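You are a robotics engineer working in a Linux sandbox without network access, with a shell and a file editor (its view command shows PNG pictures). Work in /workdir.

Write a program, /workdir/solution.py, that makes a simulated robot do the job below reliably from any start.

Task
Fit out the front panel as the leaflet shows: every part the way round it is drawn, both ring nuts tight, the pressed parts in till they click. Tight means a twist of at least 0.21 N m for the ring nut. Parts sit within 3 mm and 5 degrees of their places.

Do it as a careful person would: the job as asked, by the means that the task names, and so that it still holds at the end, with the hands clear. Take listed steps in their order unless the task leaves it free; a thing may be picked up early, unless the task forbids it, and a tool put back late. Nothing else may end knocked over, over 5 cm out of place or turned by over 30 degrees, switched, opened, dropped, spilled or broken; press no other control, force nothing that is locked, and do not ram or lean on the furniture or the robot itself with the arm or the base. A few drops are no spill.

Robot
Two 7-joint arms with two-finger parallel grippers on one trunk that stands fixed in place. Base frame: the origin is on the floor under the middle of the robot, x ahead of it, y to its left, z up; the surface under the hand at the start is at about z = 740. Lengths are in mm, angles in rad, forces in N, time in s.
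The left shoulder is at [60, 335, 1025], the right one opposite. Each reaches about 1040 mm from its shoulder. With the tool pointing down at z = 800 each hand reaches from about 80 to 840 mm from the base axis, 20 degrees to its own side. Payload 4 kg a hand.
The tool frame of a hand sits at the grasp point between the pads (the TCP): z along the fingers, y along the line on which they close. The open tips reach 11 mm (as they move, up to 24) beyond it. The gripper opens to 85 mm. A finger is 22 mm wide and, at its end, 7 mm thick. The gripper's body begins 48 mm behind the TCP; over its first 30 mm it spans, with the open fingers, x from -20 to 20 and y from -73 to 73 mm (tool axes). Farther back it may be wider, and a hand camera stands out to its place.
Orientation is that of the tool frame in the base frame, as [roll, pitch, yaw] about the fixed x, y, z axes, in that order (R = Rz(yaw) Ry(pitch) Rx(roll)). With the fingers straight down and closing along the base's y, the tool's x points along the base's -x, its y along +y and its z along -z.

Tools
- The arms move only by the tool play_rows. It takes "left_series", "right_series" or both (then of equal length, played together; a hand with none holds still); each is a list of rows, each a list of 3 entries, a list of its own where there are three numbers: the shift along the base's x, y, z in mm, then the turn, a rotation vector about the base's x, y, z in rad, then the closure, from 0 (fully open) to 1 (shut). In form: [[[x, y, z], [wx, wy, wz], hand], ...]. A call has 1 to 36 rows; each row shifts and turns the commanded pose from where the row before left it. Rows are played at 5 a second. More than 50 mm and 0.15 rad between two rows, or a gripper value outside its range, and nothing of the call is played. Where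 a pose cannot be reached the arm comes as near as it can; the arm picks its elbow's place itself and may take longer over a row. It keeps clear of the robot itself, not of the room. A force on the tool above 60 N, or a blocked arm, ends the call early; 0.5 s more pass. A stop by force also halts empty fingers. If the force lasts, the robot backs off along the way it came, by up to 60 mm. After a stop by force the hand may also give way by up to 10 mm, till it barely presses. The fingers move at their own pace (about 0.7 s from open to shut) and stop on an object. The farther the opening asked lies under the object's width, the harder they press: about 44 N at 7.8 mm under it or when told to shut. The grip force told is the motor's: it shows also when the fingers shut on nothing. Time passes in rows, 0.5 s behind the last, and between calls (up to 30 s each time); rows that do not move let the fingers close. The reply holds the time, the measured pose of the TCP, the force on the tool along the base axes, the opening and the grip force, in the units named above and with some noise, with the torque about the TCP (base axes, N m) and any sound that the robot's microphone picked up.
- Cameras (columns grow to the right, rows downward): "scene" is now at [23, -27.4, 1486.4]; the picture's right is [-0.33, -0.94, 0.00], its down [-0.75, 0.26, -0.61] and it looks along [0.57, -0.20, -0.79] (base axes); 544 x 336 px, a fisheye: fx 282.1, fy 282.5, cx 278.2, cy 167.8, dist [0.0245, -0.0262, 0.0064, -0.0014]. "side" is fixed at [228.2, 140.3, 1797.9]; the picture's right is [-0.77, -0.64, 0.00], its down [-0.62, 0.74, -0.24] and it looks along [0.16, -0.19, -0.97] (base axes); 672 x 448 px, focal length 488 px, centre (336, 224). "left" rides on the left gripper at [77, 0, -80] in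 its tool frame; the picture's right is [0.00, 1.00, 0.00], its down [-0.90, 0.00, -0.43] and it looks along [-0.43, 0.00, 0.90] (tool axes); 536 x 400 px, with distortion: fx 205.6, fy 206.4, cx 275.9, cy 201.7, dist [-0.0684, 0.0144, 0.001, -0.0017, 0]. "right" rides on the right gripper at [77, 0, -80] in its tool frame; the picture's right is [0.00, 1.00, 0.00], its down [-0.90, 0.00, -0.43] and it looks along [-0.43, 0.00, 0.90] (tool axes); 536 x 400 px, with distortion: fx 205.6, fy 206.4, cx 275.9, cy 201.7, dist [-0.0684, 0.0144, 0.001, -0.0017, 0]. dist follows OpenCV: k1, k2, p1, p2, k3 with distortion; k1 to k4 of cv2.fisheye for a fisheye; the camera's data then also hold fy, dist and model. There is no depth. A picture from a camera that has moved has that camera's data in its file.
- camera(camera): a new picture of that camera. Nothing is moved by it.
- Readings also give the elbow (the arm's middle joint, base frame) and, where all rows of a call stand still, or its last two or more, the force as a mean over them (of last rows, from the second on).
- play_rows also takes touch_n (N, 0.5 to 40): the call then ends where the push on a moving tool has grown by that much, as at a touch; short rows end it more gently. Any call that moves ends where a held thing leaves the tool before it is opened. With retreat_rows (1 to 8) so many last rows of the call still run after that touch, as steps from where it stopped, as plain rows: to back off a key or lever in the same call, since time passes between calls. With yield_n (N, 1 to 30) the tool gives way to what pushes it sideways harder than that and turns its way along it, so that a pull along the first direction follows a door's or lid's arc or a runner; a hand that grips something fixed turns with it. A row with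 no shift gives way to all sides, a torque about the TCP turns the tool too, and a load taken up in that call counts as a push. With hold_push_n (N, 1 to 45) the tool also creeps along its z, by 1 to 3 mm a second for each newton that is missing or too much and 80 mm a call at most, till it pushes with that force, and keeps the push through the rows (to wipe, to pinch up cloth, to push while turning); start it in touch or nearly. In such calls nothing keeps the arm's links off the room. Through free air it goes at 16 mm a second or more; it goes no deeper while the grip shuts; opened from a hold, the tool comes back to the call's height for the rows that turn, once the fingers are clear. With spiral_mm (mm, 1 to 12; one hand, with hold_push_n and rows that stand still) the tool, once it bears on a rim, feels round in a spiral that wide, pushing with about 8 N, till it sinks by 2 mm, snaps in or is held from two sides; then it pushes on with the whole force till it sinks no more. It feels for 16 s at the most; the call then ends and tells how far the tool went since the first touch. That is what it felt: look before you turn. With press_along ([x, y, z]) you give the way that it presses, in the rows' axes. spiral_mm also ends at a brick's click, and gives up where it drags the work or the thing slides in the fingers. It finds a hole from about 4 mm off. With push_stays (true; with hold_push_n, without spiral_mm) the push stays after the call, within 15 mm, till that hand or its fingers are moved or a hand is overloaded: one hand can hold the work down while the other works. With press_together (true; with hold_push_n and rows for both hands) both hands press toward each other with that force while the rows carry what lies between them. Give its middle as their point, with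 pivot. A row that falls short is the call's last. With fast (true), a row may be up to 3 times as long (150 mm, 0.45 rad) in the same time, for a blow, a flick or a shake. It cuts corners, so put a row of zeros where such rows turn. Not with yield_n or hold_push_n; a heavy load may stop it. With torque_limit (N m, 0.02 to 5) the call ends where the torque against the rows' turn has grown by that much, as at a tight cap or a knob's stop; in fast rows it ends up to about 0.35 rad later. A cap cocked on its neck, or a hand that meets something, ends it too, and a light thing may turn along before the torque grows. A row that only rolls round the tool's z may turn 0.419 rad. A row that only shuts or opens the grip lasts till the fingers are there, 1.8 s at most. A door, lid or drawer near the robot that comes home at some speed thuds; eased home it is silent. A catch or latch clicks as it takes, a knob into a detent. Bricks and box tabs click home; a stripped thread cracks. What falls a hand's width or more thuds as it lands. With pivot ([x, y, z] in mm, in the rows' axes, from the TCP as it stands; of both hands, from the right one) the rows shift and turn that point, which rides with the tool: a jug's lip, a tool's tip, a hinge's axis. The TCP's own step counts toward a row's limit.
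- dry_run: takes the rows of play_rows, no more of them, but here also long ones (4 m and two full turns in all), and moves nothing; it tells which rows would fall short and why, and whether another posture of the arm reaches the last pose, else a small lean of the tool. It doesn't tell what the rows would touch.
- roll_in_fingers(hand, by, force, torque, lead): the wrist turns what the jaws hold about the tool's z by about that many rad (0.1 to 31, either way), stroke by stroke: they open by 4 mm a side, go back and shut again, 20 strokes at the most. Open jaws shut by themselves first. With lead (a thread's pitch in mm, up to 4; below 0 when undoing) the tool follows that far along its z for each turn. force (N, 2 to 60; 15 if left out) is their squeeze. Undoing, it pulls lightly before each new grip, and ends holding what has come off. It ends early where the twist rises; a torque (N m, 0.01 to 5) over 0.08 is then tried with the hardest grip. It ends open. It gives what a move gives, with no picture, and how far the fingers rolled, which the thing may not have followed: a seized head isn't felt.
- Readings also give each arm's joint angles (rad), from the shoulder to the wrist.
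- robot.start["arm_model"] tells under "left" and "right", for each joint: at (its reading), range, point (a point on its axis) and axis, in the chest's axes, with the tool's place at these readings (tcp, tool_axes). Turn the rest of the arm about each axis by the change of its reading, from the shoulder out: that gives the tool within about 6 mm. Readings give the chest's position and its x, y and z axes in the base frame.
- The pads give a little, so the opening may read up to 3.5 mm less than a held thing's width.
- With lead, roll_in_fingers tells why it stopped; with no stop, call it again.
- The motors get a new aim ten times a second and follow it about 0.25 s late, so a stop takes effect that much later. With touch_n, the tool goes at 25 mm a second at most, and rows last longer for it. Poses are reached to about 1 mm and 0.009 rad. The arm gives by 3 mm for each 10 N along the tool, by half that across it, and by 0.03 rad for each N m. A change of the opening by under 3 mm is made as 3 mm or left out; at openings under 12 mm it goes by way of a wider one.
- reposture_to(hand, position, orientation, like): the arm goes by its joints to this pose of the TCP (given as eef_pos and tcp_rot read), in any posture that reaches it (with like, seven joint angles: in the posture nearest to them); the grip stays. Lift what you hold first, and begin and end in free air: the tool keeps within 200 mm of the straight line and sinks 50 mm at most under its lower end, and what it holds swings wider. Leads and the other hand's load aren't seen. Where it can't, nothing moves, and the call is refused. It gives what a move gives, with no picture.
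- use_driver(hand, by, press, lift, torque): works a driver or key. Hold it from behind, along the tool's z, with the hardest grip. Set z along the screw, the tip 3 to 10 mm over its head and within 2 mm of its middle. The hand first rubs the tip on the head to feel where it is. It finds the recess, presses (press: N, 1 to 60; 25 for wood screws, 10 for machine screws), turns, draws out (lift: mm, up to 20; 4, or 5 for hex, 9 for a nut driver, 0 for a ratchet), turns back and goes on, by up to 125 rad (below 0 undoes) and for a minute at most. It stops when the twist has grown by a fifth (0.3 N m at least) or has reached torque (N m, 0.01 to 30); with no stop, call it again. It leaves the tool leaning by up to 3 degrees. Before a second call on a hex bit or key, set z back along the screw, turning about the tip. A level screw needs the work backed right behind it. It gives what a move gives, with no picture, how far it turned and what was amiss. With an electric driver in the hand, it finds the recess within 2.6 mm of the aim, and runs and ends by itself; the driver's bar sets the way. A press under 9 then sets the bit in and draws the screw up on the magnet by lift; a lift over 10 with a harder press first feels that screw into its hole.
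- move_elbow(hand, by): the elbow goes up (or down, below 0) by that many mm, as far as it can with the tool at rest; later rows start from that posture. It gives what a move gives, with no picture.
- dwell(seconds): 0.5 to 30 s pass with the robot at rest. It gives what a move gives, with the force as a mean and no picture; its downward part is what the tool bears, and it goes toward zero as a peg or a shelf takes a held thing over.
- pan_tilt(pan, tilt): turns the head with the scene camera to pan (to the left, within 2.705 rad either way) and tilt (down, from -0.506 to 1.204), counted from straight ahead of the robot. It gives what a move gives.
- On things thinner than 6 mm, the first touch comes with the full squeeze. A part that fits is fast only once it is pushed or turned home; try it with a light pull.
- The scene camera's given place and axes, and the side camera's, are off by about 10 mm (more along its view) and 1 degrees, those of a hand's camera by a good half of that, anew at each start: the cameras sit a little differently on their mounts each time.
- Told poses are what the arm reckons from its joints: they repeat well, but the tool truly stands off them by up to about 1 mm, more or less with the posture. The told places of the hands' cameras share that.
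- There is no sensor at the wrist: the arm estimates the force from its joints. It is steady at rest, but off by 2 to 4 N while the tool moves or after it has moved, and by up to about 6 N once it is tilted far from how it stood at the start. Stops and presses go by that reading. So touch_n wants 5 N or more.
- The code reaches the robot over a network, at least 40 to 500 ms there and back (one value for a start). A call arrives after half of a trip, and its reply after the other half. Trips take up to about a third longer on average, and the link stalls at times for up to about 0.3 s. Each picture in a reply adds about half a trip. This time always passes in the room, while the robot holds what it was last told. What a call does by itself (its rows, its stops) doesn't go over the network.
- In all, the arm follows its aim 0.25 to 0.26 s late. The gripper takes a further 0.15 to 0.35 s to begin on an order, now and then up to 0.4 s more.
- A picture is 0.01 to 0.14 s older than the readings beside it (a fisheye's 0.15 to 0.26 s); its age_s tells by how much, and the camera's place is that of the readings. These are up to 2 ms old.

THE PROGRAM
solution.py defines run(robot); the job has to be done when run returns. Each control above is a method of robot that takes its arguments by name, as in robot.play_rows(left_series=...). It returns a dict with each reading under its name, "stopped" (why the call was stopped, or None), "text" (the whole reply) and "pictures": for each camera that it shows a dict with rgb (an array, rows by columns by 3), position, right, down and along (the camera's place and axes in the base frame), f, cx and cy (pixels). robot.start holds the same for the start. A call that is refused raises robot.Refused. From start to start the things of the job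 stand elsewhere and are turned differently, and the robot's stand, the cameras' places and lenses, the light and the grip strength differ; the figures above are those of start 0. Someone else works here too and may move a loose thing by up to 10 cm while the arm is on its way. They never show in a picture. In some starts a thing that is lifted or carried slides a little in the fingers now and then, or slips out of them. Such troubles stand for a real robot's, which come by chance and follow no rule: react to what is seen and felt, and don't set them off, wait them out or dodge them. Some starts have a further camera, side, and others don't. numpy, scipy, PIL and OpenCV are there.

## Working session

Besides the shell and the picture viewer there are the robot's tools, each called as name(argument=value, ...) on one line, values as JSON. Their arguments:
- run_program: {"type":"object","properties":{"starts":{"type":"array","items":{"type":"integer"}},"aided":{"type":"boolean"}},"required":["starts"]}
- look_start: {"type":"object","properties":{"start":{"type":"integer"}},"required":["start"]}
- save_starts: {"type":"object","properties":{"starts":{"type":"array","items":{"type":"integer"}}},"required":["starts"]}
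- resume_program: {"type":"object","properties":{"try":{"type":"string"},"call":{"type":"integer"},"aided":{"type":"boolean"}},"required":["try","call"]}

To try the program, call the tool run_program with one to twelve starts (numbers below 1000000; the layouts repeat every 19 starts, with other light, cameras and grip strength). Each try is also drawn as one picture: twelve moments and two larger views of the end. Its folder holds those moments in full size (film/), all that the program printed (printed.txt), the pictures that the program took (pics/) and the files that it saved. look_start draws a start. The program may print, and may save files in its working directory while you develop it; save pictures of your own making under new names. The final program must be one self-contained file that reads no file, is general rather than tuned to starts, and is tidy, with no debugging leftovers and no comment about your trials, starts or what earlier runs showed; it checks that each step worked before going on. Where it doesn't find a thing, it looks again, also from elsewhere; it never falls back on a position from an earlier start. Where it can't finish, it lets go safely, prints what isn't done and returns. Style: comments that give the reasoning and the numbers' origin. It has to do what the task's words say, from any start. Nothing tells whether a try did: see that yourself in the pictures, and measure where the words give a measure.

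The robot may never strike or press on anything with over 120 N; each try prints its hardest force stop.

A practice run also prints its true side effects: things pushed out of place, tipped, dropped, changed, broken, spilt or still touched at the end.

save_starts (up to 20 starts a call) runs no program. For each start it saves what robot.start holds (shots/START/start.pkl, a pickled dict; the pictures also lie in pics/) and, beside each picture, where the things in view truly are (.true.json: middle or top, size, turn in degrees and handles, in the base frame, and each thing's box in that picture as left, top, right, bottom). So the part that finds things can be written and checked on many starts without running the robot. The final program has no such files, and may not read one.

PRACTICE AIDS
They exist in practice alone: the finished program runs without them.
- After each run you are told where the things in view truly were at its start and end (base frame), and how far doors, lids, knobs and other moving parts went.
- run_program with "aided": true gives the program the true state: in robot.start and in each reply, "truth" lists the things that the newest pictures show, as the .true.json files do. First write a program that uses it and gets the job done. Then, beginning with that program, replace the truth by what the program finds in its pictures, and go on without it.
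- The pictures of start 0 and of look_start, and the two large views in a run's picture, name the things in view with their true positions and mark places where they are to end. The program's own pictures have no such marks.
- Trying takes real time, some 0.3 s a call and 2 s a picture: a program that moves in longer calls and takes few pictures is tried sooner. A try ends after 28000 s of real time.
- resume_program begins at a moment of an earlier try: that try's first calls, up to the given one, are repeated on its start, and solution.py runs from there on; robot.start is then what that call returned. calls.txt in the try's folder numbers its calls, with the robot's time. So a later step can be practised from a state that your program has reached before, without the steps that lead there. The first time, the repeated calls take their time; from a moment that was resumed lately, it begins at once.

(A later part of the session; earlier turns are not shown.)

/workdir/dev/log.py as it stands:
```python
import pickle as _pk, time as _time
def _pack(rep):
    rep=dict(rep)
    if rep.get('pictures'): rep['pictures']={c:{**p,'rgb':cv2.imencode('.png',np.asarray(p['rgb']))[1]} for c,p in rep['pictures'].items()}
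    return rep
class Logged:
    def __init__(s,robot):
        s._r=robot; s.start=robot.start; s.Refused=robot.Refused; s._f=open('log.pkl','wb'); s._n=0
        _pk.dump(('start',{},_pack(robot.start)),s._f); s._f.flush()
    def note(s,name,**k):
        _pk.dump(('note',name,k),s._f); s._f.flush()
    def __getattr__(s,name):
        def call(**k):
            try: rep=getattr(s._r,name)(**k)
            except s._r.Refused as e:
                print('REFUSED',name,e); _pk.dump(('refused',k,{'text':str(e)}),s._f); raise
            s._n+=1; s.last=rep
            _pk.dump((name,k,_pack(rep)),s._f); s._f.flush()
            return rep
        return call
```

```bash
cd /workdir; ls; wc -l src/*.py dev/*.py; cat mkx.sh; cat src/a_geometry.py src/b_shapes.py
```

```text
__pycache__
dev
mkx.sh
pics
runs
shots
solution.py
src
start0
up.py
v
    79 src/a_geometry.py
   157 src/b_shapes.py
   174 src/c_models.py
   182 src/d_views.py
    66 src/e1_relief.py
   227 src/e2_finding.py
   175 src/f_arm.py
   150 src/h_job.py
    71 dev/ba.py
    34 dev/base.py
    45 dev/camlib.py
    69 dev/dims.py
    26 dev/kin.py
    57 dev/load.py
    20 dev/log.py
    26 dev/models0.py
     8 dev/t1.py
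    13 dev/t10.py
    22 dev/t11.py
    23 dev/t2.py
    24 dev/t3.py
    16 dev/t4.py
     3 dev/t5.py
    15 dev/t6.py
     8 dev/t7.py
    20 dev/t8.py
    15 dev/t9.py
    20 dev/x1.py
    23 dev/x2.py
    21 dev/x3.py
    34 dev/x4.py
    29 dev/x5.py
    59 dev/xarm.py
  1911 total
cat src/*.py dev/log.py dev/$1.py > solution.py; python -m py_compile solution.py && echo built
import copy
import functools
import itertools

import cv2
import numpy as np
from scipy.ndimage import gaussian_filter1d, map_coordinates
from scipy.optimize import least_squares
from scipy.spatial.transform import Rotation

# --------------------------------------------------------------------------
# Frames. Poses are 4 x 4 matrices in mm. Planning is done in the bench frame:
# origin on the board under the plate's middle, x toward the leaflet, z up.
# --------------------------------------------------------------------------
X, Y, Z = np.eye(3)
DEG = np.pi / 180


def turn(vector):
    return cv2.Rodrigues(np.array(vector, float))[0]


def turn_of(matrix):
    return Rotation.from_matrix(matrix[:3, :3]).as_rotvec()


def pose(place=(0, 0, 0), axes=np.eye(3)):
    result = np.eye(4)
    result[:3, :3], result[:3, 3] = axes, place
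    return result


def spun(vector):
    return pose(axes=turn(vector))


def inverse(frame):
    return pose(-frame[:3, 3] @ frame[:3, :3], frame[:3, :3].T)


def apply(frame, points):
    return np.asarray(points, float) @ frame[:3, :3].T + frame[:3, 3]


def nudged(frame, step, about):
    """The frame shifted by step[:3] and turned by step[3:] about a point."""
    return pose(about + step[:3]) @ spun(step[3:]) @ pose(-about) @ frame


def raised(frame, height):
    return pose(Z * height) @ frame


def length(vector):
    return float(np.linalg.norm(vector))


def unit(vector):
    return vector / np.linalg.norm(vector, axis=-1, keepdims=True)


def angle_between(a, b):
    return float(np.arccos(np.clip(unit(a) @ unit(b), -1, 1)))


def wrapped(angle):
    return (angle + np.pi) % (2 * np.pi) - np.pi


def heading(vector):
    return float(np.arctan2(vector[1], vector[0]))


def corners(low, high):
    return np.array(list(itertools.product(*zip(low, high))), float)


def blurred(image, sigma):
    return cv2.GaussianBlur(image, (0, 0), sigma, borderType=cv2.BORDER_REPLICATE)


# --------------------------------------------------------------------------
# Shapes, drawn by casting rays. A part is found by making its drawing agree
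# with the camera's picture, which works alike for every way it may lie.
# --------------------------------------------------------------------------
# RGB of upward faces in hand-camera pictures, scaled to a board of this colour.
COLOURS = dict(
    unknown=(110, 110, 110), board=(170, 163, 140), table=(70, 112, 92),
    plate=(180, 175, 170), jig=(62, 78, 120), steel=(150, 148, 148),
    shade=(85, 82, 68), hole=(25, 24, 22), ink=(20, 18, 16),
    black=(48, 47, 47), grey=(68, 68, 71), white=(225, 222, 218),
    red=(190, 45, 38), blue=(50, 105, 195), brass=(170, 135, 55),
    green=(50, 175, 75), yellow=(215, 165, 20), orange=(240, 170, 35),
    magenta=(165, 75, 145), display=(100, 35, 38), slats=(85, 35, 72))
PAINT = {name: index for index, name in enumerate(COLOURS)}
PALETTE = np.array(list(COLOURS.values()), np.float32)
SIDE_LIGHT = 0.55  # the room is lit from above: upright faces are this bright
FAR = 1e6


class Block:
    """A box, turned by `turned` about its middle, with a chamfered foot."""

    def __init__(self, paint, low, high, turned=(0, 0, 0), chamfer=None):
        low, high = np.minimum(low, high), np.maximum(low, high)
        half = (high - low) / 2
        normals, offsets = [*np.eye(3), *-np.eye(3)], [*half, *half]
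        points = corners(-half, half)
        if chamfer:
            inward, upward = chamfer
            for side in (X, -X, Y, -Y):
                normals.append(unit(side * upward - Z * inward))
                offsets.append(normals[-1] @ (side * (half - inward) - Z * half))
            points = np.vstack([corners(-half + Z * upward, half),
                                corners(-half + (X + Y) * inward, half - (X + Y) * inward)])
        frame = pose((low + high) / 2, turn(turned))
        self.paint = PAINT[paint]
        self.normals = np.array(normals) @ frame[:3, :3].T
        self.offsets = offsets + self.normals @ frame[:3, 3]
        self.points = apply(frame, points)

    def holds(self, points):
        return (self.normals @ points.T <= self.offsets[:, None]).all(0)

    def cast(self, eye, rays):
        """Per ray: the distance to the surface, its normal there and its paint."""
        slope = self.normals.astype(np.float32) @ rays.T + np.float32(1e-9)
        reach = (self.offsets - self.normals @ eye).astype(np.float32)[:, None] / slope
        entries = np.where(slope < 0, reach, 0)
        depth = entries.max(0)
        hit = np.flatnonzero((depth > 0) & (depth < np.where(slope > 0, reach, FAR).min(0)))
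        return hit, depth[hit], self.normals[entries[:, hit].argmax(0)], self.paint


class Lathe:
    """A body of revolution. Its profile of (radius, z) runs outward along the
    bottom and then up; a name among the points sets the paint from there on."""

    def __init__(self, *profile):
        self.segments, last = [], None
        for entry in profile:
            if isinstance(entry, str):
                paint = PAINT[entry]
                continue
            if last is not None:
                self.segments.append((*last, *entry, paint))
            last = entry
        self.table = np.array(self.segments, float)
        around = np.arange(24) * 15 * DEG
        self.points = np.array([(r * np.cos(a), r * np.sin(a), z)
                                for r, z in self.table[:, 2:4] for a in around])

    def cast(self, eye, rays):
        ex, ey, ez = map(float, eye)
        dx, dy, dz = np.ascontiguousarray(rays.T)
        a, b, c = dx * dx + dy * dy, ex * dx + ey * dy, ex * ex + ey * ey
        depth, which = np.full(len(rays), FAR, np.float32), np.zeros(len(rays), int)
        with np.errstate(all="ignore"):
            for index, (r0, z0, r1, z1, _) in enumerate(self.segments):
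                if z0 == z1:
                    t = (z0 - ez) / dz
                    square = (a * t + 2 * b) * t + c
                    on = (square - r0 * r0) * (square - r1 * r1) <= 0
                else:
                    k = (r1 - r0) / (z1 - z0)
                    r = r0 + k * (ez - z0)
                    qa, qb = a - k * k * dz * dz, b - k * r * dz
                    root = np.sqrt(qb * qb - qa * (c - r * r))
                    t = (-qb - root if z1 > z0 else root - qb) / qa
                    on = abs(ez - (z0 + z1) / 2 + t * dz) <= abs(z1 - z0) / 2
                on &= (t > 0) & (t < depth)
                depth[on], which[on] = t[on], index
        hit = np.flatnonzero(depth < FAR)
        r0, z0, r1, z1, paint = self.table[which[hit]].T
        outward = unit(eye[:2] + rays[hit, :2] * depth[hit, None] + 1e-9)
        return hit, depth[hit], unit(np.c_[outward * (z1 - z0)[:, None], r0 - r1]), paint


class Shape:
    """Solids, and marks: blocks that only paint the surface lying inside them."""

    def __init__(self, *solids, marks=()):
        self.solids, self.marks = solids, marks
        self.points = np.vstack([solid.points for solid in solids])
        self.low, self.high = self.points.min(0), self.points.max(0)
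        self.middle = (self.low + self.high) / 2
        self.radius = np.linalg.norm(self.points - self.middle, axis=1).max()


class Drawing:
    """What each ray meets first: its depth, its paint and how far it faces up."""

    def __init__(self, eye, rays, things=()):
        self.eye, self.size = eye, rays.shape[:-1]
        self.rays = rays.reshape(-1, 3).astype(np.float32)
        self.depth = np.full(len(self.rays), FAR, np.float32)
        self.paint = np.zeros(len(self.rays), int)
        self.up = np.ones(len(self.rays), np.float32)
        for shape, frame in things:
            self.add(shape, frame)

    def add(self, shape, frame):
        towards = apply(frame, shape.middle) - self.eye
        near = np.arange(len(self.rays))
        if length(towards) > shape.radius:
            limit = np.sqrt(towards @ towards - shape.radius ** 2)
            near = np.flatnonzero(self.rays @ towards >= limit)
        if not len(near):
            return
        eye = apply(inverse(frame), self.eye)
        rays = self.rays[near] @ frame[:3, :3].astype(np.float32)
        depth, paint, up = self.depth[near], self.paint[near], self.up[near]
        for solid in shape.solids:
            hit, reach, normals, paints = solid.cast(eye, rays)
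            first = reach < depth[hit]
            hit = hit[first]
            depth[hit], up[hit] = reach[first], np.maximum(normals[first] @ frame[2, :3], 0)
            paint[hit] = np.broadcast_to(paints, first.shape)[first]
        own = np.flatnonzero(depth < self.depth[near])
        points = eye + rays[own] * depth[own, None]
        for mark in shape.marks:
            paint[own[mark.holds(points)]] = mark.paint
        self.depth[near], self.paint[near], self.up[near] = depth, paint, up

    def including(self, shape, frame):
        other = copy.copy(self)
        other.depth, other.paint, other.up = self.depth.copy(), self.paint.copy(), self.up.copy()
        other.add(shape, frame)
        return other

    def known(self):
        return (self.paint != PAINT["unknown"]).reshape(self.size)

    def colours(self, tops=PALETTE, sides=PALETTE * SIDE_LIGHT):
        side = sides.take(self.paint, 0)
        return (side + (tops.take(self.paint, 0) - side) * self.up[:, None]).reshape(*self.size, 3)
```

```bash
cd /workdir; cat src/c_models.py src/d_views.py
```

```text
# --------------------------------------------------------------------------
# The bench and the parts. Sizes are measured from hand-camera pictures. A
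# part's frame lies in its foot, and has the bench's axes once it is fitted.
# --------------------------------------------------------------------------
TABLE, PLATE, SOCKET_TOP = -15.0, 28.0, 48.0  # heights over the board
WALL = -620.0  # y of the wall that the table stands against
LEAFLET_FOOT, LEAFLET_HALF, LEAFLET_LEAN = 166, 212, 55 * DEG
# Cut-outs of the plate as (x, y, half length, half width).
LOUVRE_WINDOW, METER_WINDOW, SWITCH_WINDOW = (
    (-10, 0, 23.4, 53.4), (80, 22, 13.4, 22.9), (40, 0, 9.9, 6.8))


def box(paint, half_x, half_y, low, high, at=(0, 0), **options):
    return Block(paint, (at[0] - half_x, at[1] - half_y, low),
                 (at[0] + half_x, at[1] + half_y, high), **options)


def walls(paint, half_x, half_y, wall, low, high):
    return ([Block(paint, (s * half_x, -half_y - wall, low),
                   (s * (half_x + wall), half_y + wall, high)) for s in (1, -1)]
            + [Block(paint, (-half_x, s * half_y, low),
                     (half_x, s * (half_y + wall), high)) for s in (1, -1)])


def fixed_things():
    table = Shape(Block("table", (-192, WALL, -45), (450, 600, TABLE)),
                  Block("board", (-178, -320, TABLE), (370, 320, 0)))
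    leaflet = Shape(Block("unknown", (0, -LEAFLET_HALF, -6), (325, LEAFLET_HALF, 0)))
    things = [(leaflet, pose(X * LEAFLET_FOOT, turn(-Y * LEAFLET_LEAN))), (table, pose())]
    # The plate in strips along x, each either whole or beside a cut-out.
    strips, start = [], -110
    for x, y, half_x, half_y in (LOUVRE_WINDOW, SWITCH_WINDOW, METER_WINDOW, (106, 0, 4, 12)):
        strips += [Block("plate", (start, -70, PLATE - 1.5), (x - half_x, 70, PLATE))]
        strips += [Block("plate", (x - half_x, y + s * half_y, PLATE - 1.5),
                         (x + half_x, s * 70, PLATE)) for s in (1, -1)]
        start = x + half_x
    holes = [box("hole", 3.6, 3.6, PLATE - 1, PLATE + 1, (80, y)) for y in (-26, -52)]
    things.append((Shape(*strips, marks=holes), pose()))
    socket = Shape(Lathe("brass", (0, 0), (8, 0), (8, 19), (7.3, 20), (4.8, 20),
                         "hole", (4.8, 8), (0, 8)))
    shaft = Shape(Lathe("steel", (0, 0), (4.5, 0), (4.5, 7), (3, 7), (3, 20), (0, 20)))
    for s in (1, -1):
        things += [(socket, pose((-72, s * 40, PLATE))), (shaft, pose((40, s * 42, PLATE))),
                   (Shape(box("jig", 4, 6, 0, 30)), pose((s * 114.5, 0, 0))),
                   (Shape(box("jig", 6, 4, 0, 30)), pose((0, s * 74.5, 0)))]
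        for t in (1, -1):
            things.append((Shape(Block("jig", (s * 94, t * 70.5, 0), (s * 119, t * 79, 30)),
                                 Block("jig", (s * 110.5, t * 54, 0), (s * 119, t * 79, 30)),
                                 Block("jig", (s * 94, t * 54, 0), (s * 111, t * 71, 25))),
                           pose()))
    # The holders left of the plate: place, half the pocket, height.
    for x, y, half_x, half_y, high in ((-10, 165, 13.4, 22.9, 19), (-10, 250, 9.9, 6.8, 16),
                                       (-85, 140, 4.1, 4.1, 17), (-85, 190, 4.1, 4.1, 17),
                                       (-85, 240, 4.8, 4.8, 12), (-85, 290, 4.8, 4.8, 12)):
        pocket = box("hole" if high > 4 * half_y else "shade", half_x, half_y, 0, 0.1)
        things.append((Shape(pocket, *walls("jig", half_x, half_y, 5, 0, high)), pose((x, y, 0))))
    return things


class Kind:
    """A sort of part.

    head: the heights between which it is widest, and so is gripped.
    entry: how far it goes from meeting its hole or pin until it rests there.
    keyed: whether its turn about its own axis matters.
    press: the opening and height at which fingertips press it home, if so.
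    rests: the directions in the part that can point up when it lies loose.
    """

    def __init__(self, name, shape, head, entry, keyed=False, press=None, rests=(Z, -Z, X)):
        self.name, self.shape, self.head, self.entry = name, shape, head, entry
        self.keyed, self.press = keyed, press
        self.rests = [unit(np.array(up, float)) for up in rests]
        self.round = isinstance(shape.solids[0], Lathe)
        self.half = -shape.low[:2]

    def resting(self, up, yaw, spot):
        """Its pose with `up` pointing up and its middle over a spot on a surface."""
        ahead = unit(np.cross(up, X if abs(up[0]) < 0.7 else Y))
        axes = turn(Z * yaw) @ np.array([ahead, np.cross(up, ahead), up])
        height = ((self.shape.middle - self.shape.points) @ up).max()
        return pose(spot + Z * height - axes @ self.shape.middle, axes)


def ring(paint, inner, outer, high, marks=()):
    return Shape(Lathe(paint, (inner, 0), (outer, 0), (outer, high), (inner, high), (inner, 0)),
                 marks=marks)


def scale_ring(paint):
    # Eleven ticks 27 degrees apart; the middle and end ones are longer.
    ticks = []
    for index in range(-5, 6):
        half, angle = (1.9 if index % 5 == 0 else 1.2), index * 27 * DEG
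        ticks.append(box("ink", half, 0.45, 7.9, 8.1, turned=Z * angle,
                         at=(15.6 - half) * np.array([np.cos(angle), np.sin(angle)])))
    return Kind(f"{paint} scale ring", ring(paint, 4.8, 16, 8, ticks), (0, 8), 19,
                keyed=True, press=(15, 8))


def lamp(paint):
    shape = Shape(Lathe("black", (0, 0), (2.6, 0), (3.7, 2.7), (3.7, 15), (6.5, 15), (6.5, 19),
                        paint, (6.4, 24.8), (5.1, 27.2), (3.5, 28), (0, 28)))
    return Kind(f"{paint} lamp", shape, (15, 26), 14, press=(0, 28))


BLACK_RING, RED_RING = (
    Kind(f"{paint} insulating ring", ring(paint, 8.5, 15, 9), (0, 9), 20, rests=(Z, X))
    for paint in ("black", "red"))
NUT = Kind("ring nut", ring("brass", 8.5, 14, 10), (0, 10), 7, rests=(Z, X))
CAP = Kind("dust cap", Shape(Lathe("grey", (0, 0), (3.3, 0), (4.5, 2.5), (4.5, 10), (8, 10),
                                   (8, 21), (0, 21))), (10, 21), 9, press=(0, 21))
LOUVRE = Kind("vent louvre",
              Shape(*walls("magenta", 21, 51, 7, 8, 20), box("slats", 23, 53, 0, 17),
                    marks=[box("white", 2.3, 14, 19.9, 20.1, (24.7, 0))]),
              (8, 20), 7, keyed=True, press=(42, 20), rests=(Z, -Z, X, -X))
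SWITCH = Kind("rocker switch",
              Shape(box("black", 9.5, 6.4, 0, 14, chamfer=(1.2, 2.5)),
                    box("black", 10.5, 7.3, 14, 23),
                    box("red", 8.2, 5, 20, 25.1, turned=-Y * 0.2),
                    marks=[box("white", 2.5, 0.8, 25, 28, (3.8, 0))]),
              (14, 23), 13, keyed=True, press=(11, 23),
              rests=(Z, (-0.17, 0, -1), (0, 1, 0.08), (0, -1, 0.08), (1, 0, 0.08), (-1, 0, 0.08)))
METER = Kind("current meter",
             Shape(box("black", 13, 22.5, 0, 17, chamfer=(1.2, 2.5)),
                   box("black", 14.4, 24, 17, 27),
                   marks=[box("white", 1.6, 20, 26.9, 27.1, (-11.4, 0)),
                          box("display", 9.3, 20, 26.9, 27.1, (1.3, 0))]),
             (17, 27), 16, keyed=True, press=(0, 27),
             rests=(Z, -Z, (1, 0, 0.1), (-1, 0, 0.1), (0, 1, 0.1), (0, -1, 0.1)))
GREEN_LAMP, YELLOW_LAMP = lamp("green"), lamp("yellow")
WHITE_SCALE, BLUE_SCALE = scale_ring("white"), scale_ring("blue")
KNOB = Kind("pointer knob",
            Shape(Lathe("hole", (0, 0), (3.2, 0), "black", (10.2, 0), (10.2, 17), (8.1, 17),
                        (8.1, 17.8), "orange", (0, 17.8)),
                  box("white", 0.8, 0.9, 1, 16.5, (9.9, 0)),
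                  marks=[box("ink", 3.6, 0.6, 17.7, 17.9, (4.9, 0))]),
            (0, 17), 11, keyed=True, press=(0, 17))

# The leaflet's steps in their order, with the place of each part's foot.
STEPS = [(BLACK_RING, (-72, 40, 28)), (RED_RING, (-72, -40, 28)),
         (NUT, (-72, 40, 37)), (NUT, (-72, -40, 37)),
         (CAP, (-72, 40, 38)), (CAP, (-72, -40, 38)),
         (LOUVRE, (-10, 0, 20)), (SWITCH, (40, 0, 14)), (METER, (80, 22, 11)),
         (GREEN_LAMP, (80, -26, 13)), (YELLOW_LAMP, (80, -52, 13)),
         (WHITE_SCALE, (40, 42, 28)), (BLUE_SCALE, (40, -42, 28)),
         (KNOB, (40, 42, 36)), (KNOB, (40, -42, 36))]
KINDS = list(dict.fromkeys(kind for kind, _ in STEPS))


def floor_at(points):
    """Height of the table, the board or the plate at these places."""
    x, y = np.moveaxis(abs(np.asarray(points)[..., :2]), -1, 0)
    return np.where((x < 110) & (y < 70), PLATE, np.where(y < 320, 0, TABLE))


def tip_reach(opening):
    """How far the fingertips stand beyond the TCP: they swing on 55 mm links."""
    return np.sqrt(55 ** 2 - ((opening - 13) / 2) ** 2) - 30.6


def gripper_shape(opening):
    """The hand in its tool frame: pads, their backs, knuckles, links, body, camera."""
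    tip, gap = tip_reach(opening), opening / 2
    finger = (((-11, gap, tip - 38), (11, gap + 7.5, tip)),
              ((-9, gap + 7.5, tip - 40), (9, gap + 13, tip - 14)),
              ((-16, gap, tip - 60), (16, gap + 32, tip - 36)),
              ((-20, min(gap, 22), -80), (20, gap * 0.3 + 61, tip - 55)))
    blocks = [np.multiply(block, (1, side, 1)) for block in finger for side in (1, -1)]
    blocks += [((-39, -45, -330), (39, 45, -63)), ((-56, -25, -118), (-39, 25, -74)),
               ((39, -22, -112), (97, 22, -81)), ((39, -48, -175), (78, 48, -140))]
    return Shape(*(Block("unknown", *block) for block in blocks))


# --------------------------------------------------------------------------
# Pictures, and placing the cameras by the plate.
# --------------------------------------------------------------------------
FIXED = fixed_things()
GROUND = [PAINT[name] for name in ("board", "table", "plate")]


def camera_pose(picture):
    axes = np.array([picture["right"], picture["down"], picture["along"]]).T
    return pose(picture["position"], Rotation.from_matrix(axes).as_matrix())


def tones(rgb):
    """Log brightness, red over green and yellow over blue. The 20 quiets the grain in black."""
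    r, g, b = np.moveaxis(np.log(np.maximum(rgb, 0) + 20), -1, 0)
    return np.stack([(r + g + b) / 3, r - g, (r + g) / 2 - b], -1)


def mismatch(seen, drawn):
    """0 where tones agree, 1 where they don't. Soft shadows darken more than light brightens."""
    light, red, yellow = np.moveaxis(seen - drawn, -1, 0)
    light = np.maximum(light - 0.1, 0) / 0.16 + np.maximum(-light - 0.25, 0) / 0.4
    return 1 - np.exp(-light ** 2 - (red / 0.2) ** 2 - (yellow / 0.24) ** 2)


class View:
    """A picture, its camera's pose in the bench frame, and the hand that shows in it."""

    def __init__(self, picture, frame, hand=()):
        self.picture, self.frame, self.hand = picture, frame, list(hand)
        self.rgb = picture["rgb"].astype(np.float32)
        self.focal = np.array([picture["f"], picture.get("fy", picture["f"])])
        self.centre = np.array([picture["cx"], picture["cy"]])
        self.dist = np.array(picture.get("dist", np.zeros(5)), float)

    @property
    def eye(self):
        return self.frame[:3, 3]

    def pixels(self, points):
        local = apply(inverse(self.frame), points)
        x, y = np.moveaxis(local[..., :2] / np.maximum(local[..., 2:], 1e-3), -1, 0)
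        square = x * x + y * y + 1e-12
        if self.picture.get("model") == "fisheye":
            angle = np.arctan(np.sqrt(square))
            gain = angle * np.polyval([*self.dist[::-1], 1], angle ** 2) / np.sqrt(square)
            flat = x * gain, y * gain
        else:
            k1, k2, p1, p2, k3 = self.dist
            gain = np.polyval([k3, k2, k1, 1], square)
            flat = (x * gain + 2 * p1 * x * y + p2 * (square + 2 * x * x),
                    y * gain + 2 * p2 * x * y + p1 * (square + 2 * y * y))
        return np.clip(np.stack(flat, -1) * self.focal + self.centre, -99, 9999)

    def within(self, pixels, border=2):
        return ((pixels >= border) & (pixels < np.array(self.rgb.shape[1::-1]) - border)).all(-1)

    def draw(self, points, things):
        return Drawing(self.eye, unit(points - self.eye), things + self.hand)

    def balance(self, things):
        """Takes out exposure, cast and broad shade, so that the bench has its drawn colours."""
        height, width = self.rgb.shape[:2]
        small = cv2.resize(self.rgb, (width // 4, height // 4), interpolation=cv2.INTER_AREA)
        grid = np.mgrid[:height // 4, :width // 4][::-1].reshape(2, -1).T * 4 + 1.5
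        matrix = np.vstack([np.c_[np.diag(self.focal), self.centre], Z])
        flat = cv2.undistortPoints(grid[:, None], matrix, self.dist)[:, 0]
        rays = unit(np.c_[flat, np.ones(len(flat))]) @ self.frame[:3, :3].T
        drawing = Drawing(self.eye, rays.reshape(small.shape), things + self.hand)
        ground = (np.isin(drawing.paint, GROUND) & (drawing.up > 0.9)).reshape(small.shape[:2])
        if ground.sum() < 50:
            return
        ratio = np.log(small + 1) - np.log(drawing.colours() + 1)
        gain = overall = np.median(ratio[ground], axis=0)
        for _ in range(2):
            weight = ground * (1 - mismatch(tones(small / np.exp(gain)), tones(drawing.colours())))
            weight = np.repeat(weight[..., None], 3, 2)
            gain = (blurred(ratio * weight, 6) + 0.01 * overall) / (blurred(weight, 6) + 0.01)
        self.rgb = self.rgb / cv2.resize(np.exp(gain).astype(np.float32), (width, height))


def grid(centre, half, step, axes=(X, Y)):
    """Points `step` apart, out to `half` either way along two axes."""
    rows, columns = np.broadcast_to(np.ceil(np.divide(half, step)).astype(int), 2)
    cells = np.moveaxis(np.mgrid[-rows:rows + 1, -columns:columns + 1], 0, -1)
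    return centre + cells * step @ np.array(axes)


class Patch:
    """What a view shows at a grid of points, and what is known to be there."""

    def __init__(self, view, points, things):
        pixels = view.pixels(points).astype(np.float32)
        self.seen = cv2.remap(view.rgb, pixels, None, cv2.INTER_CUBIC)
        self.inside = view.within(pixels)
        self.behind = view.draw(points, things)

    def strangeness(self):
        return mismatch(tones(self.seen), tones(self.behind.colours()))


def match_bench(view, reach, yaws=(0,)):
    """Slides the drawn bench over a view. Gives the agreement, and where the
    plate's middle seems to be and how it is turned."""
    half, step = np.array([130, 90]) + reach * np.array([0.5, 1.5]), reach / 40

    def features(rgb, known):
        values = tones(rgb) * np.float32([0.25, 1, 1])
        return blurred((values - np.median(values[known], axis=0)) * known[..., None], 1.5)

    points, found = grid(Z * PLATE, half + reach, step), []
    wide = Patch(view, points, [])
    seen = features(wide.seen, wide.inside & (wide.behind.depth.reshape(wide.inside.shape) == FAR))
    for yaw in yaws:
        drawing = Drawing(view.eye, unit(grid(Z * PLATE, half, step) - view.eye),
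                          [(shape, spun(Z * yaw) @ frame) for shape, frame in FIXED])
        drawn = features(drawing.colours(), drawing.known())
        scores = cv2.matchTemplate(seen, drawn, cv2.TM_CCOEFF_NORMED)
        best = np.add(np.unravel_index(scores.argmax(), scores.shape), np.array(drawing.size) // 2)
        found.append((scores.max(), points[tuple(best)], yaw))
    return max(found, key=lambda entry: entry[0])


def plate_edges():
    """Points 3 mm apart on the plate's edges, and the way off the plate at each."""
    points, normals = [], []
    for sign, (x, y, *half) in ((1, (0, 0, 110, 70)), (-1, LOUVRE_WINDOW),
                                (-1, METER_WINDOW), (-1, SWITCH_WINDOW)):
        for (a, across), (b, along) in itertools.permutations(zip(half, (X, Y))):
            for side, offset in itertools.product((1, -1), np.arange(3 - b, b - 2, 3)):
                points.append((x, y, PLATE) + across * side * a + along * offset)
                normals.append(across * side * sign)
    return np.array(points), np.array(normals)


def find_edges(view, things, reach):
    """The plate's edge points that a view shows: each with the pixel at which
    the edge is seen, at most `reach` pixels off, and its normal there."""
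    points, normals = plate_edges()
    clear = view.within(view.pixels(points), reach + 4)
    for offset, paint in ((-4, "plate"), (-1, "plate"), (2.5, "board"), (5, "board")):
        clear &= view.draw(points + normals * offset, things).paint == PAINT[paint]
    points, normals = points[clear], normals[clear]
    pixels = view.pixels(points)
    along = unit(view.pixels(points + np.cross(normals, Z)) - pixels)
    across = along[:, ::-1] * (1, -1)
    across *= np.sign((across * (view.pixels(points + normals) - pixels)).sum(1))[:, None]
    # The plate is bluer than the board, lit or shaded.
    grey = view.rgb @ np.float32([-0.3, 0, 1])
    steps = np.arange(-reach - 2, reach + 2.1, 0.25)
    lines = pixels[:, None] + across[:, None] * steps[:, None]
    profile = sum(map_coordinates(grey, (lines + along[:, None] * side).T[::-1], order=1).T
                  for side in (-1.5, -0.5, 0.5, 1.5))
    fall = -gaussian_filter1d(profile, 3, axis=1, order=1)
    rows, peak = np.arange(len(points)), fall[:, 8:-8].argmax(1) + 8
    before, at, after = (fall[rows, peak + shift] for shift in (-1, 0, 1))
    offset = steps[peak] + 0.125 * (before - after) / (before - 2 * at + after - 1e-9)
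    good = (at > 0.015 * profile[rows, peak - 8]) & (abs(offset) < reach)
    return points[good], (pixels + across * offset[:, None])[good], across[good]


def fit_to_plate(views, things, place, start, spread, reaches):
    """Finds the values, near zero by `spread`, for which place(values) puts the
    cameras so that the plate's edges are where the views show them. Also gives
    the number of edge points that then agree to a pixel."""
    values = start
    for reach in reaches:
        place(values)
        edges = [find_edges(view, things, reach) for view in views]

        def errors(trial):
            place(trial)
            off = np.concatenate([((view.pixels(points) - pixels) * across).sum(1)
                                  for view, (points, pixels, across) in zip(views, edges)])
            return np.r_[off / (1 + (off * 4 / reach) ** 2) ** 0.25, trial / spread]

        result = least_squares(errors, values, x_scale=spread, max_nfev=15)
        values = result.x
    place(values)
    return values, int((abs(result.fun[:-len(values)]) < 0.7).sum())
```

```bash
cd /workdir; cat src/e1_relief.py src/e2_finding.py
```

```text
# --------------------------------------------------------------------------
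# Room for the hand: a map of how high things stand, in cells of 1 mm.
# --------------------------------------------------------------------------
MAP_LOW, MAP_SIZE = np.array([-450, -800]), np.array([1100, 1600])


class Relief:
    def __init__(self, things, under=None):
        self.grown = {}
        if under:
            self.heights = under.heights.copy()
        else:
            x, y = np.ogrid[:MAP_SIZE[0], :MAP_SIZE[1]]
            x, y = x + MAP_LOW[0], y + MAP_LOW[1]
            leaflet = np.clip((x - LEAFLET_FOOT) * np.tan(LEAFLET_LEAN), 0, 270)
            self.heights = np.where((x > LEAFLET_FOOT) & (abs(y) <= LEAFLET_HALF), leaflet, TABLE)
            # Beyond the table's far and side edges stand walls and other furniture.
            self.heights = np.where((x > 440) | (y < WALL + 10), 1500, self.heights)
            self.heights = np.where(y > 600, 300, self.heights).astype(np.float32)
        for shape, frame in things:
            for solid in shape.solids:
                points = apply(frame, solid.points)
                outline = cv2.convexHull(np.rint(points[:, 1::-1] - MAP_LOW[::-1]).astype(np.int32))
                column, row, width, height = cv2.boundingRect(outline)
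                top = np.full((height, width), TABLE, np.float32)
                cv2.fillConvexPoly(top, outline - (column, row), points[:, 2].max())
                cells = self.heights[row:row + height, column:column + width]
                np.maximum(cells, top, out=cells)

    def under(self, points, within=0):
        """The greatest height within so many mm of each point."""
        if within not in self.grown:
            size = (2 * within + 1,) * 2
            form = cv2.MORPH_ELLIPSE if within < 4 else cv2.MORPH_RECT
            self.grown[within] = cv2.dilate(self.heights, cv2.getStructuringElement(form, size))
        cells = (np.asarray(points)[..., :2] - (MAP_LOW - 0.5)).astype(int)
        return self.grown[within].take(cells[..., 0] * MAP_SIZE[1] + cells[..., 1], mode="clip")

    def room(self, frame, points, within):
        """How far points of a frame could sink before they met something."""
        points = apply(frame, points)
        return float((points[:, 2] - self.under(points, within)).min())


BARE = Relief(FIXED[1:])


def face_points(blocks, spacing):
    """Points on those faces of the hand's blocks that can face down."""
    points = []
    for block in blocks:
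        low, high = block.points.min(0), block.points.max(0)
        lines = [np.linspace(a, b, int(np.ceil((b - a) / spacing)) + 1) for a, b in zip(low, high)]
        grid = np.stack(np.meshgrid(*lines), -1).reshape(-1, 3)
        points.append(grid[(grid[:, 0] == low[0]) | (grid[:, 0] == high[0]) | (grid[:, 2] == high[2])])
    return np.vstack(points)


@functools.lru_cache(maxsize=None)
def hand_points(*openings):
    """Points of the fingers at these openings, and coarser ones of the rest of the hand."""
    solids = [gripper_shape(opening).solids for opening in openings]
    return (np.vstack([face_points(blocks[:4], 3.7) for blocks in solids]),
            face_points(solids[-1][4:], 11))


# --------------------------------------------------------------------------
# Finding the parts.
# --------------------------------------------------------------------------
# How far a fit may take a part from its first guess: three shifts, three turns.
RESTING = np.array([6, 6, 0.5, 0.02, 0.02, 0.5])
LEANING = np.array([6, 6, 6, 0.4, 0.4, 0.5])


class Part:
    def __init__(self, kind, frame):
        self.kind, self.frame = kind, frame

    @property
    def middle(self):
        return apply(self.frame, self.kind.shape.middle)

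    @property
    def tilt(self):
        return angle_between(self.frame[:3, 2], Z)


class Study:
    """Views of the space round one part, for comparing poses of it with them."""

    def __init__(self, part, views, things, fine):
        self.shape, self.patches = part.kind.shape, []
        for view in views:
            along = unit(part.middle - view.eye)
            across = unit(np.cross(view.frame[:3, 1], along))
            pixel = length(part.middle - view.eye) / view.focal[0]
            step = max(pixel / 2.5, self.shape.radius / 50) * (1 if fine else 2.2)
            points = grid(part.middle, self.shape.radius + 5, step, (across, np.cross(along, across)))
            patch = Patch(view, points, things)
            # The drawing gets the lens's blur of some 0.7 pixels on top of the smoothing.
            smooth = 1.2 if fine else 1.6
            patch.step, patch.along, patch.blur = step, along, np.hypot(smooth, 0.7 * pixel / step)
            patch.smooth = blurred(patch.seen, smooth)
            self.patches.append(patch)

    def adapt(self, patch, frame):
        """Weighs the pixels near the part, and lets each paint take its colour from them."""
        drawing = patch.behind.including(self.shape, frame)
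        own = (drawing.depth < patch.behind.depth).reshape(drawing.size).astype(np.float32)
        usable = blurred((patch.inside & drawing.known()).astype(np.float32), patch.blur)
        patch.weight = np.minimum(8 * blurred(own, 2 / patch.step), 1) * np.clip(10 * usable - 9, 0, 1)
        used = np.unique(drawing.paint)
        shares = np.array([blurred(((drawing.paint == paint) * side).reshape(drawing.size), patch.blur)
                           for side in (drawing.up, 1 - drawing.up) for paint in used])
        shares = shares.reshape(len(shares), -1)
        usual = np.vstack([PALETTE[used], PALETTE[used] * SIDE_LIGHT])
        weighted = shares * patch.weight.ravel()
        change = np.linalg.solve(weighted @ shares.T + np.eye(len(usual)) * 2 / patch.step ** 2,
                                 weighted @ (patch.smooth.reshape(-1, 3) - shares.T @ usual))
        patch.paints = np.array([PALETTE, PALETTE])
        patch.paints[:, used] = (usual + change).reshape(2, -1, 3)

    def errors(self, patch, frame):
        """Picture less drawing, without the slow changes that soft shadows make."""
        drawn = blurred(patch.behind.including(self.shape, frame).colours(*patch.paints), patch.blur)
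        error = (patch.smooth - drawn) * patch.weight[..., None]
        return (error - blurred(error, 3 * patch.blur) * patch.weight[..., None]).ravel()

    def fit(self, frame, spread, axes=np.eye(3), rounds=8):
        """Gauss-Newton steps. `spread` is along and about `axes`."""
        first, middle, total = frame, apply(frame, self.shape.middle), np.zeros(6)
        both = np.kron(np.eye(2), axes)
        prior = both @ np.diag(1.0 / spread ** 2) @ both.T
        for _ in range(rounds):
            stiffness, pull = prior.copy(), -prior @ total
            for patch in self.patches:
                self.adapt(patch, frame)
                errors = self.errors(patch, frame)
                nudges = np.repeat([1, 1.6 / self.shape.radius], 3) * patch.step
                slopes = np.array([self.errors(patch, nudged(frame, step, middle + total[:3])) - errors
                                   for step in np.diag(nudges)]) / nudges[:, None]
                weighted = slopes * patch.step ** 2 / (300 + errors ** 2)
                # However clear a view, its camera is only good to 0.3 mm, and
                # the part's size in it tells little of its distance.
                doubt = np.diag([0.3 ** 2] * 3 + [0.015 ** 2] * 3)
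                doubt[:3, :3] += 6 ** 2 * np.outer(patch.along, patch.along)
                soften = np.linalg.inv(np.eye(6) + weighted @ slopes.T @ doubt)
                stiffness += soften @ weighted @ slopes.T
                pull -= soften @ weighted @ errors
            step = np.linalg.solve(stiffness, pull) * 1.2
            total += step
            frame = nudged(first, total, middle)
            if length(step[:3]) + length(step[3:]) * self.shape.radius < 0.15 * self.patches[0].step:
                break
        return frame

    def misfit(self, frame, adapt=True):
        total = 0
        for patch in self.patches:
            if adapt:
                self.adapt(patch, frame)
            total += np.log1p(self.errors(patch, frame) ** 2 / 300).sum() * patch.step ** 2
        return total

    def evidence(self, frame):
        """The area that this pose explains better than the bare bench does, in
        square mm per view, and that as a share of the area that it covers."""
        gained = covered = 0
        for patch in self.patches:
            drawing = patch.behind.including(self.shape, frame)
            own = (drawing.depth < patch.behind.depth).reshape(drawing.size) & patch.inside
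            own &= patch.behind.known()
            drawn = blurred(drawing.colours(), patch.blur / 2)
            gain = patch.strangeness() - mismatch(tones(patch.seen), tones(drawn))
            gained += gain[own].sum() * patch.step ** 2
            covered += own.sum() * patch.step ** 2
        return gained / len(self.patches), gained / max(covered, 20)


def best_views(views, spot, things, count=3):
    """The views that show the space over a spot most freely and from nearest."""
    points = grid(spot + Z * 6, 14, 7).reshape(-1, 3)
    scores = []
    for view in views:
        drawing, reach = view.draw(points, things), np.linalg.norm(points - view.eye, axis=1)
        free = view.within(view.pixels(points)) & drawing.known() & (drawing.depth > reach - 25)
        scores.append(free.mean() ** 2 * (view.eye[2] - spot[2]) / reach.mean() ** 2)
    return [views[index] for index in np.argsort(scores)[::-1][:count] if scores[index] > 0.3 * max(scores)]


def poses_to_try(kind, spot):
    for up in kind.rests:
        turns = 1 if kind.round and abs(up[2]) == 1 else 18
        for yaw in np.arange(turns) * 20 * DEG:
            yield tuple(up), kind.resting(up, yaw, spot)


def search(views, spot, things, kinds):
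    """Slides every kind, in each way that it can lie, over the floor round a
    spot. Gives (area explained, part) for the best of each way of lying."""
    found, scenes = {}, {}
    for kind in kinds:
        step = 1.2 if kind.shape.radius < 35 else 3.0
        size, reach = int(1.4 * kind.shape.radius / step), 13
        if step not in scenes:
            scenes[step] = []
            for view in views:
                patch = Patch(view, grid(spot + Z * 8, 48 * step, step), things)
                behind = patch.behind
                height = (view.eye[2] + behind.depth * behind.rays[:, 2]).reshape(behind.size)
                free = patch.inside & behind.known() & (height < spot[2] + 22)
                scenes[step].append((behind, tones(patch.seen), patch.strangeness(), free, {}))
        for way, frame in poses_to_try(kind, spot):
            score = 0
            for behind, seen, strange, free, gains in scenes[step]:
                inner, outer = (slice(len(seen) // 2 - n, len(seen) // 2 + n + 1) for n in (size, size + reach))
                drawing = Drawing(behind.eye, behind.rays.reshape(seen.shape)[inner, inner], [(kind.shape, frame)])
                shades = (2 * drawing.paint + (drawing.up > 0.6)).reshape(drawing.size)
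                for shade in np.unique(shades[shades > 1]):
                    if shade not in gains:
                        colour = PALETTE[shade // 2] * (0.95 if shade % 2 else 0.62)
                        gains[shade] = (strange - mismatch(seen, tones(colour))) * free
                    score += cv2.matchTemplate(gains[shade][outer, outer], np.float32(shades == shade), cv2.TM_CCORR)
            shift = (np.array(np.unravel_index(score.argmax(), score.shape)) - reach) * step
            area = score.max() * step ** 2 / len(views)
            if area > found.get((kind, way), (0,))[0]:
                found[kind, way] = area, Part(kind, pose((*shift, 0)) @ frame)
    return list(found.values())


def examine(views, spot, things):
    """The part that best explains what is seen at a spot, if any does."""
    views = best_views(views, spot, things)
    floors = np.unique(floor_at(grid(spot, 8, 8))) if views else []
    guesses = [guess for floor in floors for guess in search(views, np.r_[spot[:2], floor], things, KINDS)]
    guesses.sort(key=lambda guess: -guess[0])
    results = []
    for area, part in guesses[:5]:
        if area > max(30, 0.75 * guesses[0][0]):
            study = Study(part, views, things, fine=False)
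            part.frame = study.fit(part.frame, RESTING, rounds=5)
            results.append((*study.evidence(part.frame), part, study))
    if not results:
        return None
    area, share, part, study = max(results, key=lambda result: result[0])
    leaning = study.fit(part.frame, LEANING, rounds=12)
    part.info = (area, share, study.evidence(leaning), study.misfit(part.frame), study.misfit(leaning), leaning, [(r[2].kind.name, round(r[0])) for r in results])
    return part if area > 40 and share > 0.3 else None


def find_parts(views, centre, half, things):
    """Examines each place in a region that doesn't look like the things known."""
    points = grid(centre * (1, 1, 0), half, 2.0)
    points[..., 2] = floor_at(points) + 5
    patches = [Patch(view, points, things) for view in views]
    # Steep views from near count most.
    weights = [patch.inside * (np.maximum(view.eye[2] - points[..., 2], 0) ** 2
                               / ((points - view.eye) ** 2).sum(-1) ** 1.5) ** 2
               for view, patch in zip(views, patches)]

    def strange_cells(window):
        total = weight = 1e-12
        for patch, trust in zip(patches, weights):
            paint = patch.behind.paint.reshape(trust.shape).astype(np.uint8)
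            plain = (paint > 0) & (cv2.morphologyEx(paint, cv2.MORPH_GRADIENT, None) == 0)
            weight = weight + trust * plain
            total = total + trust * plain * patch.strangeness()
        return blurred(total / (weight + 2e-7), 1.5)

    parts, open_cells = [], np.ones(points.shape[:2], bool)
    strange = strange_cells(None)
    for _ in range(40):
        strange = strange * open_cells
        if strange.max() < 0.45:
            break
        # Deep inside a blob lies the middle of its largest part.
        blobs = (strange > 0.4).astype(np.uint8)
        depth = blurred(cv2.distanceTransform(blobs, cv2.DIST_L2, 3), 1.5) * blobs
        spot = points[np.unravel_index(depth.argmax(), depth.shape)] - Z * 5
        part = examine(views, spot, things + [(part.kind.shape, part.frame) for part in parts])
        open_cells &= np.linalg.norm((points - spot)[..., :2], axis=2) > 9
        DEBUG.append((spot, strange.copy(), part))
        if part:
            parts.append(part)
            local = apply(inverse(part.frame), points)
            open_cells &= ~((local > part.kind.shape.low - 4) & (local < part.kind.shape.high + 4)).all(-1)
            for patch in patches:
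                patch.behind.add(part.kind.shape, part.frame)
            strange = strange_cells(None)
    return parts
DEBUG = []
```

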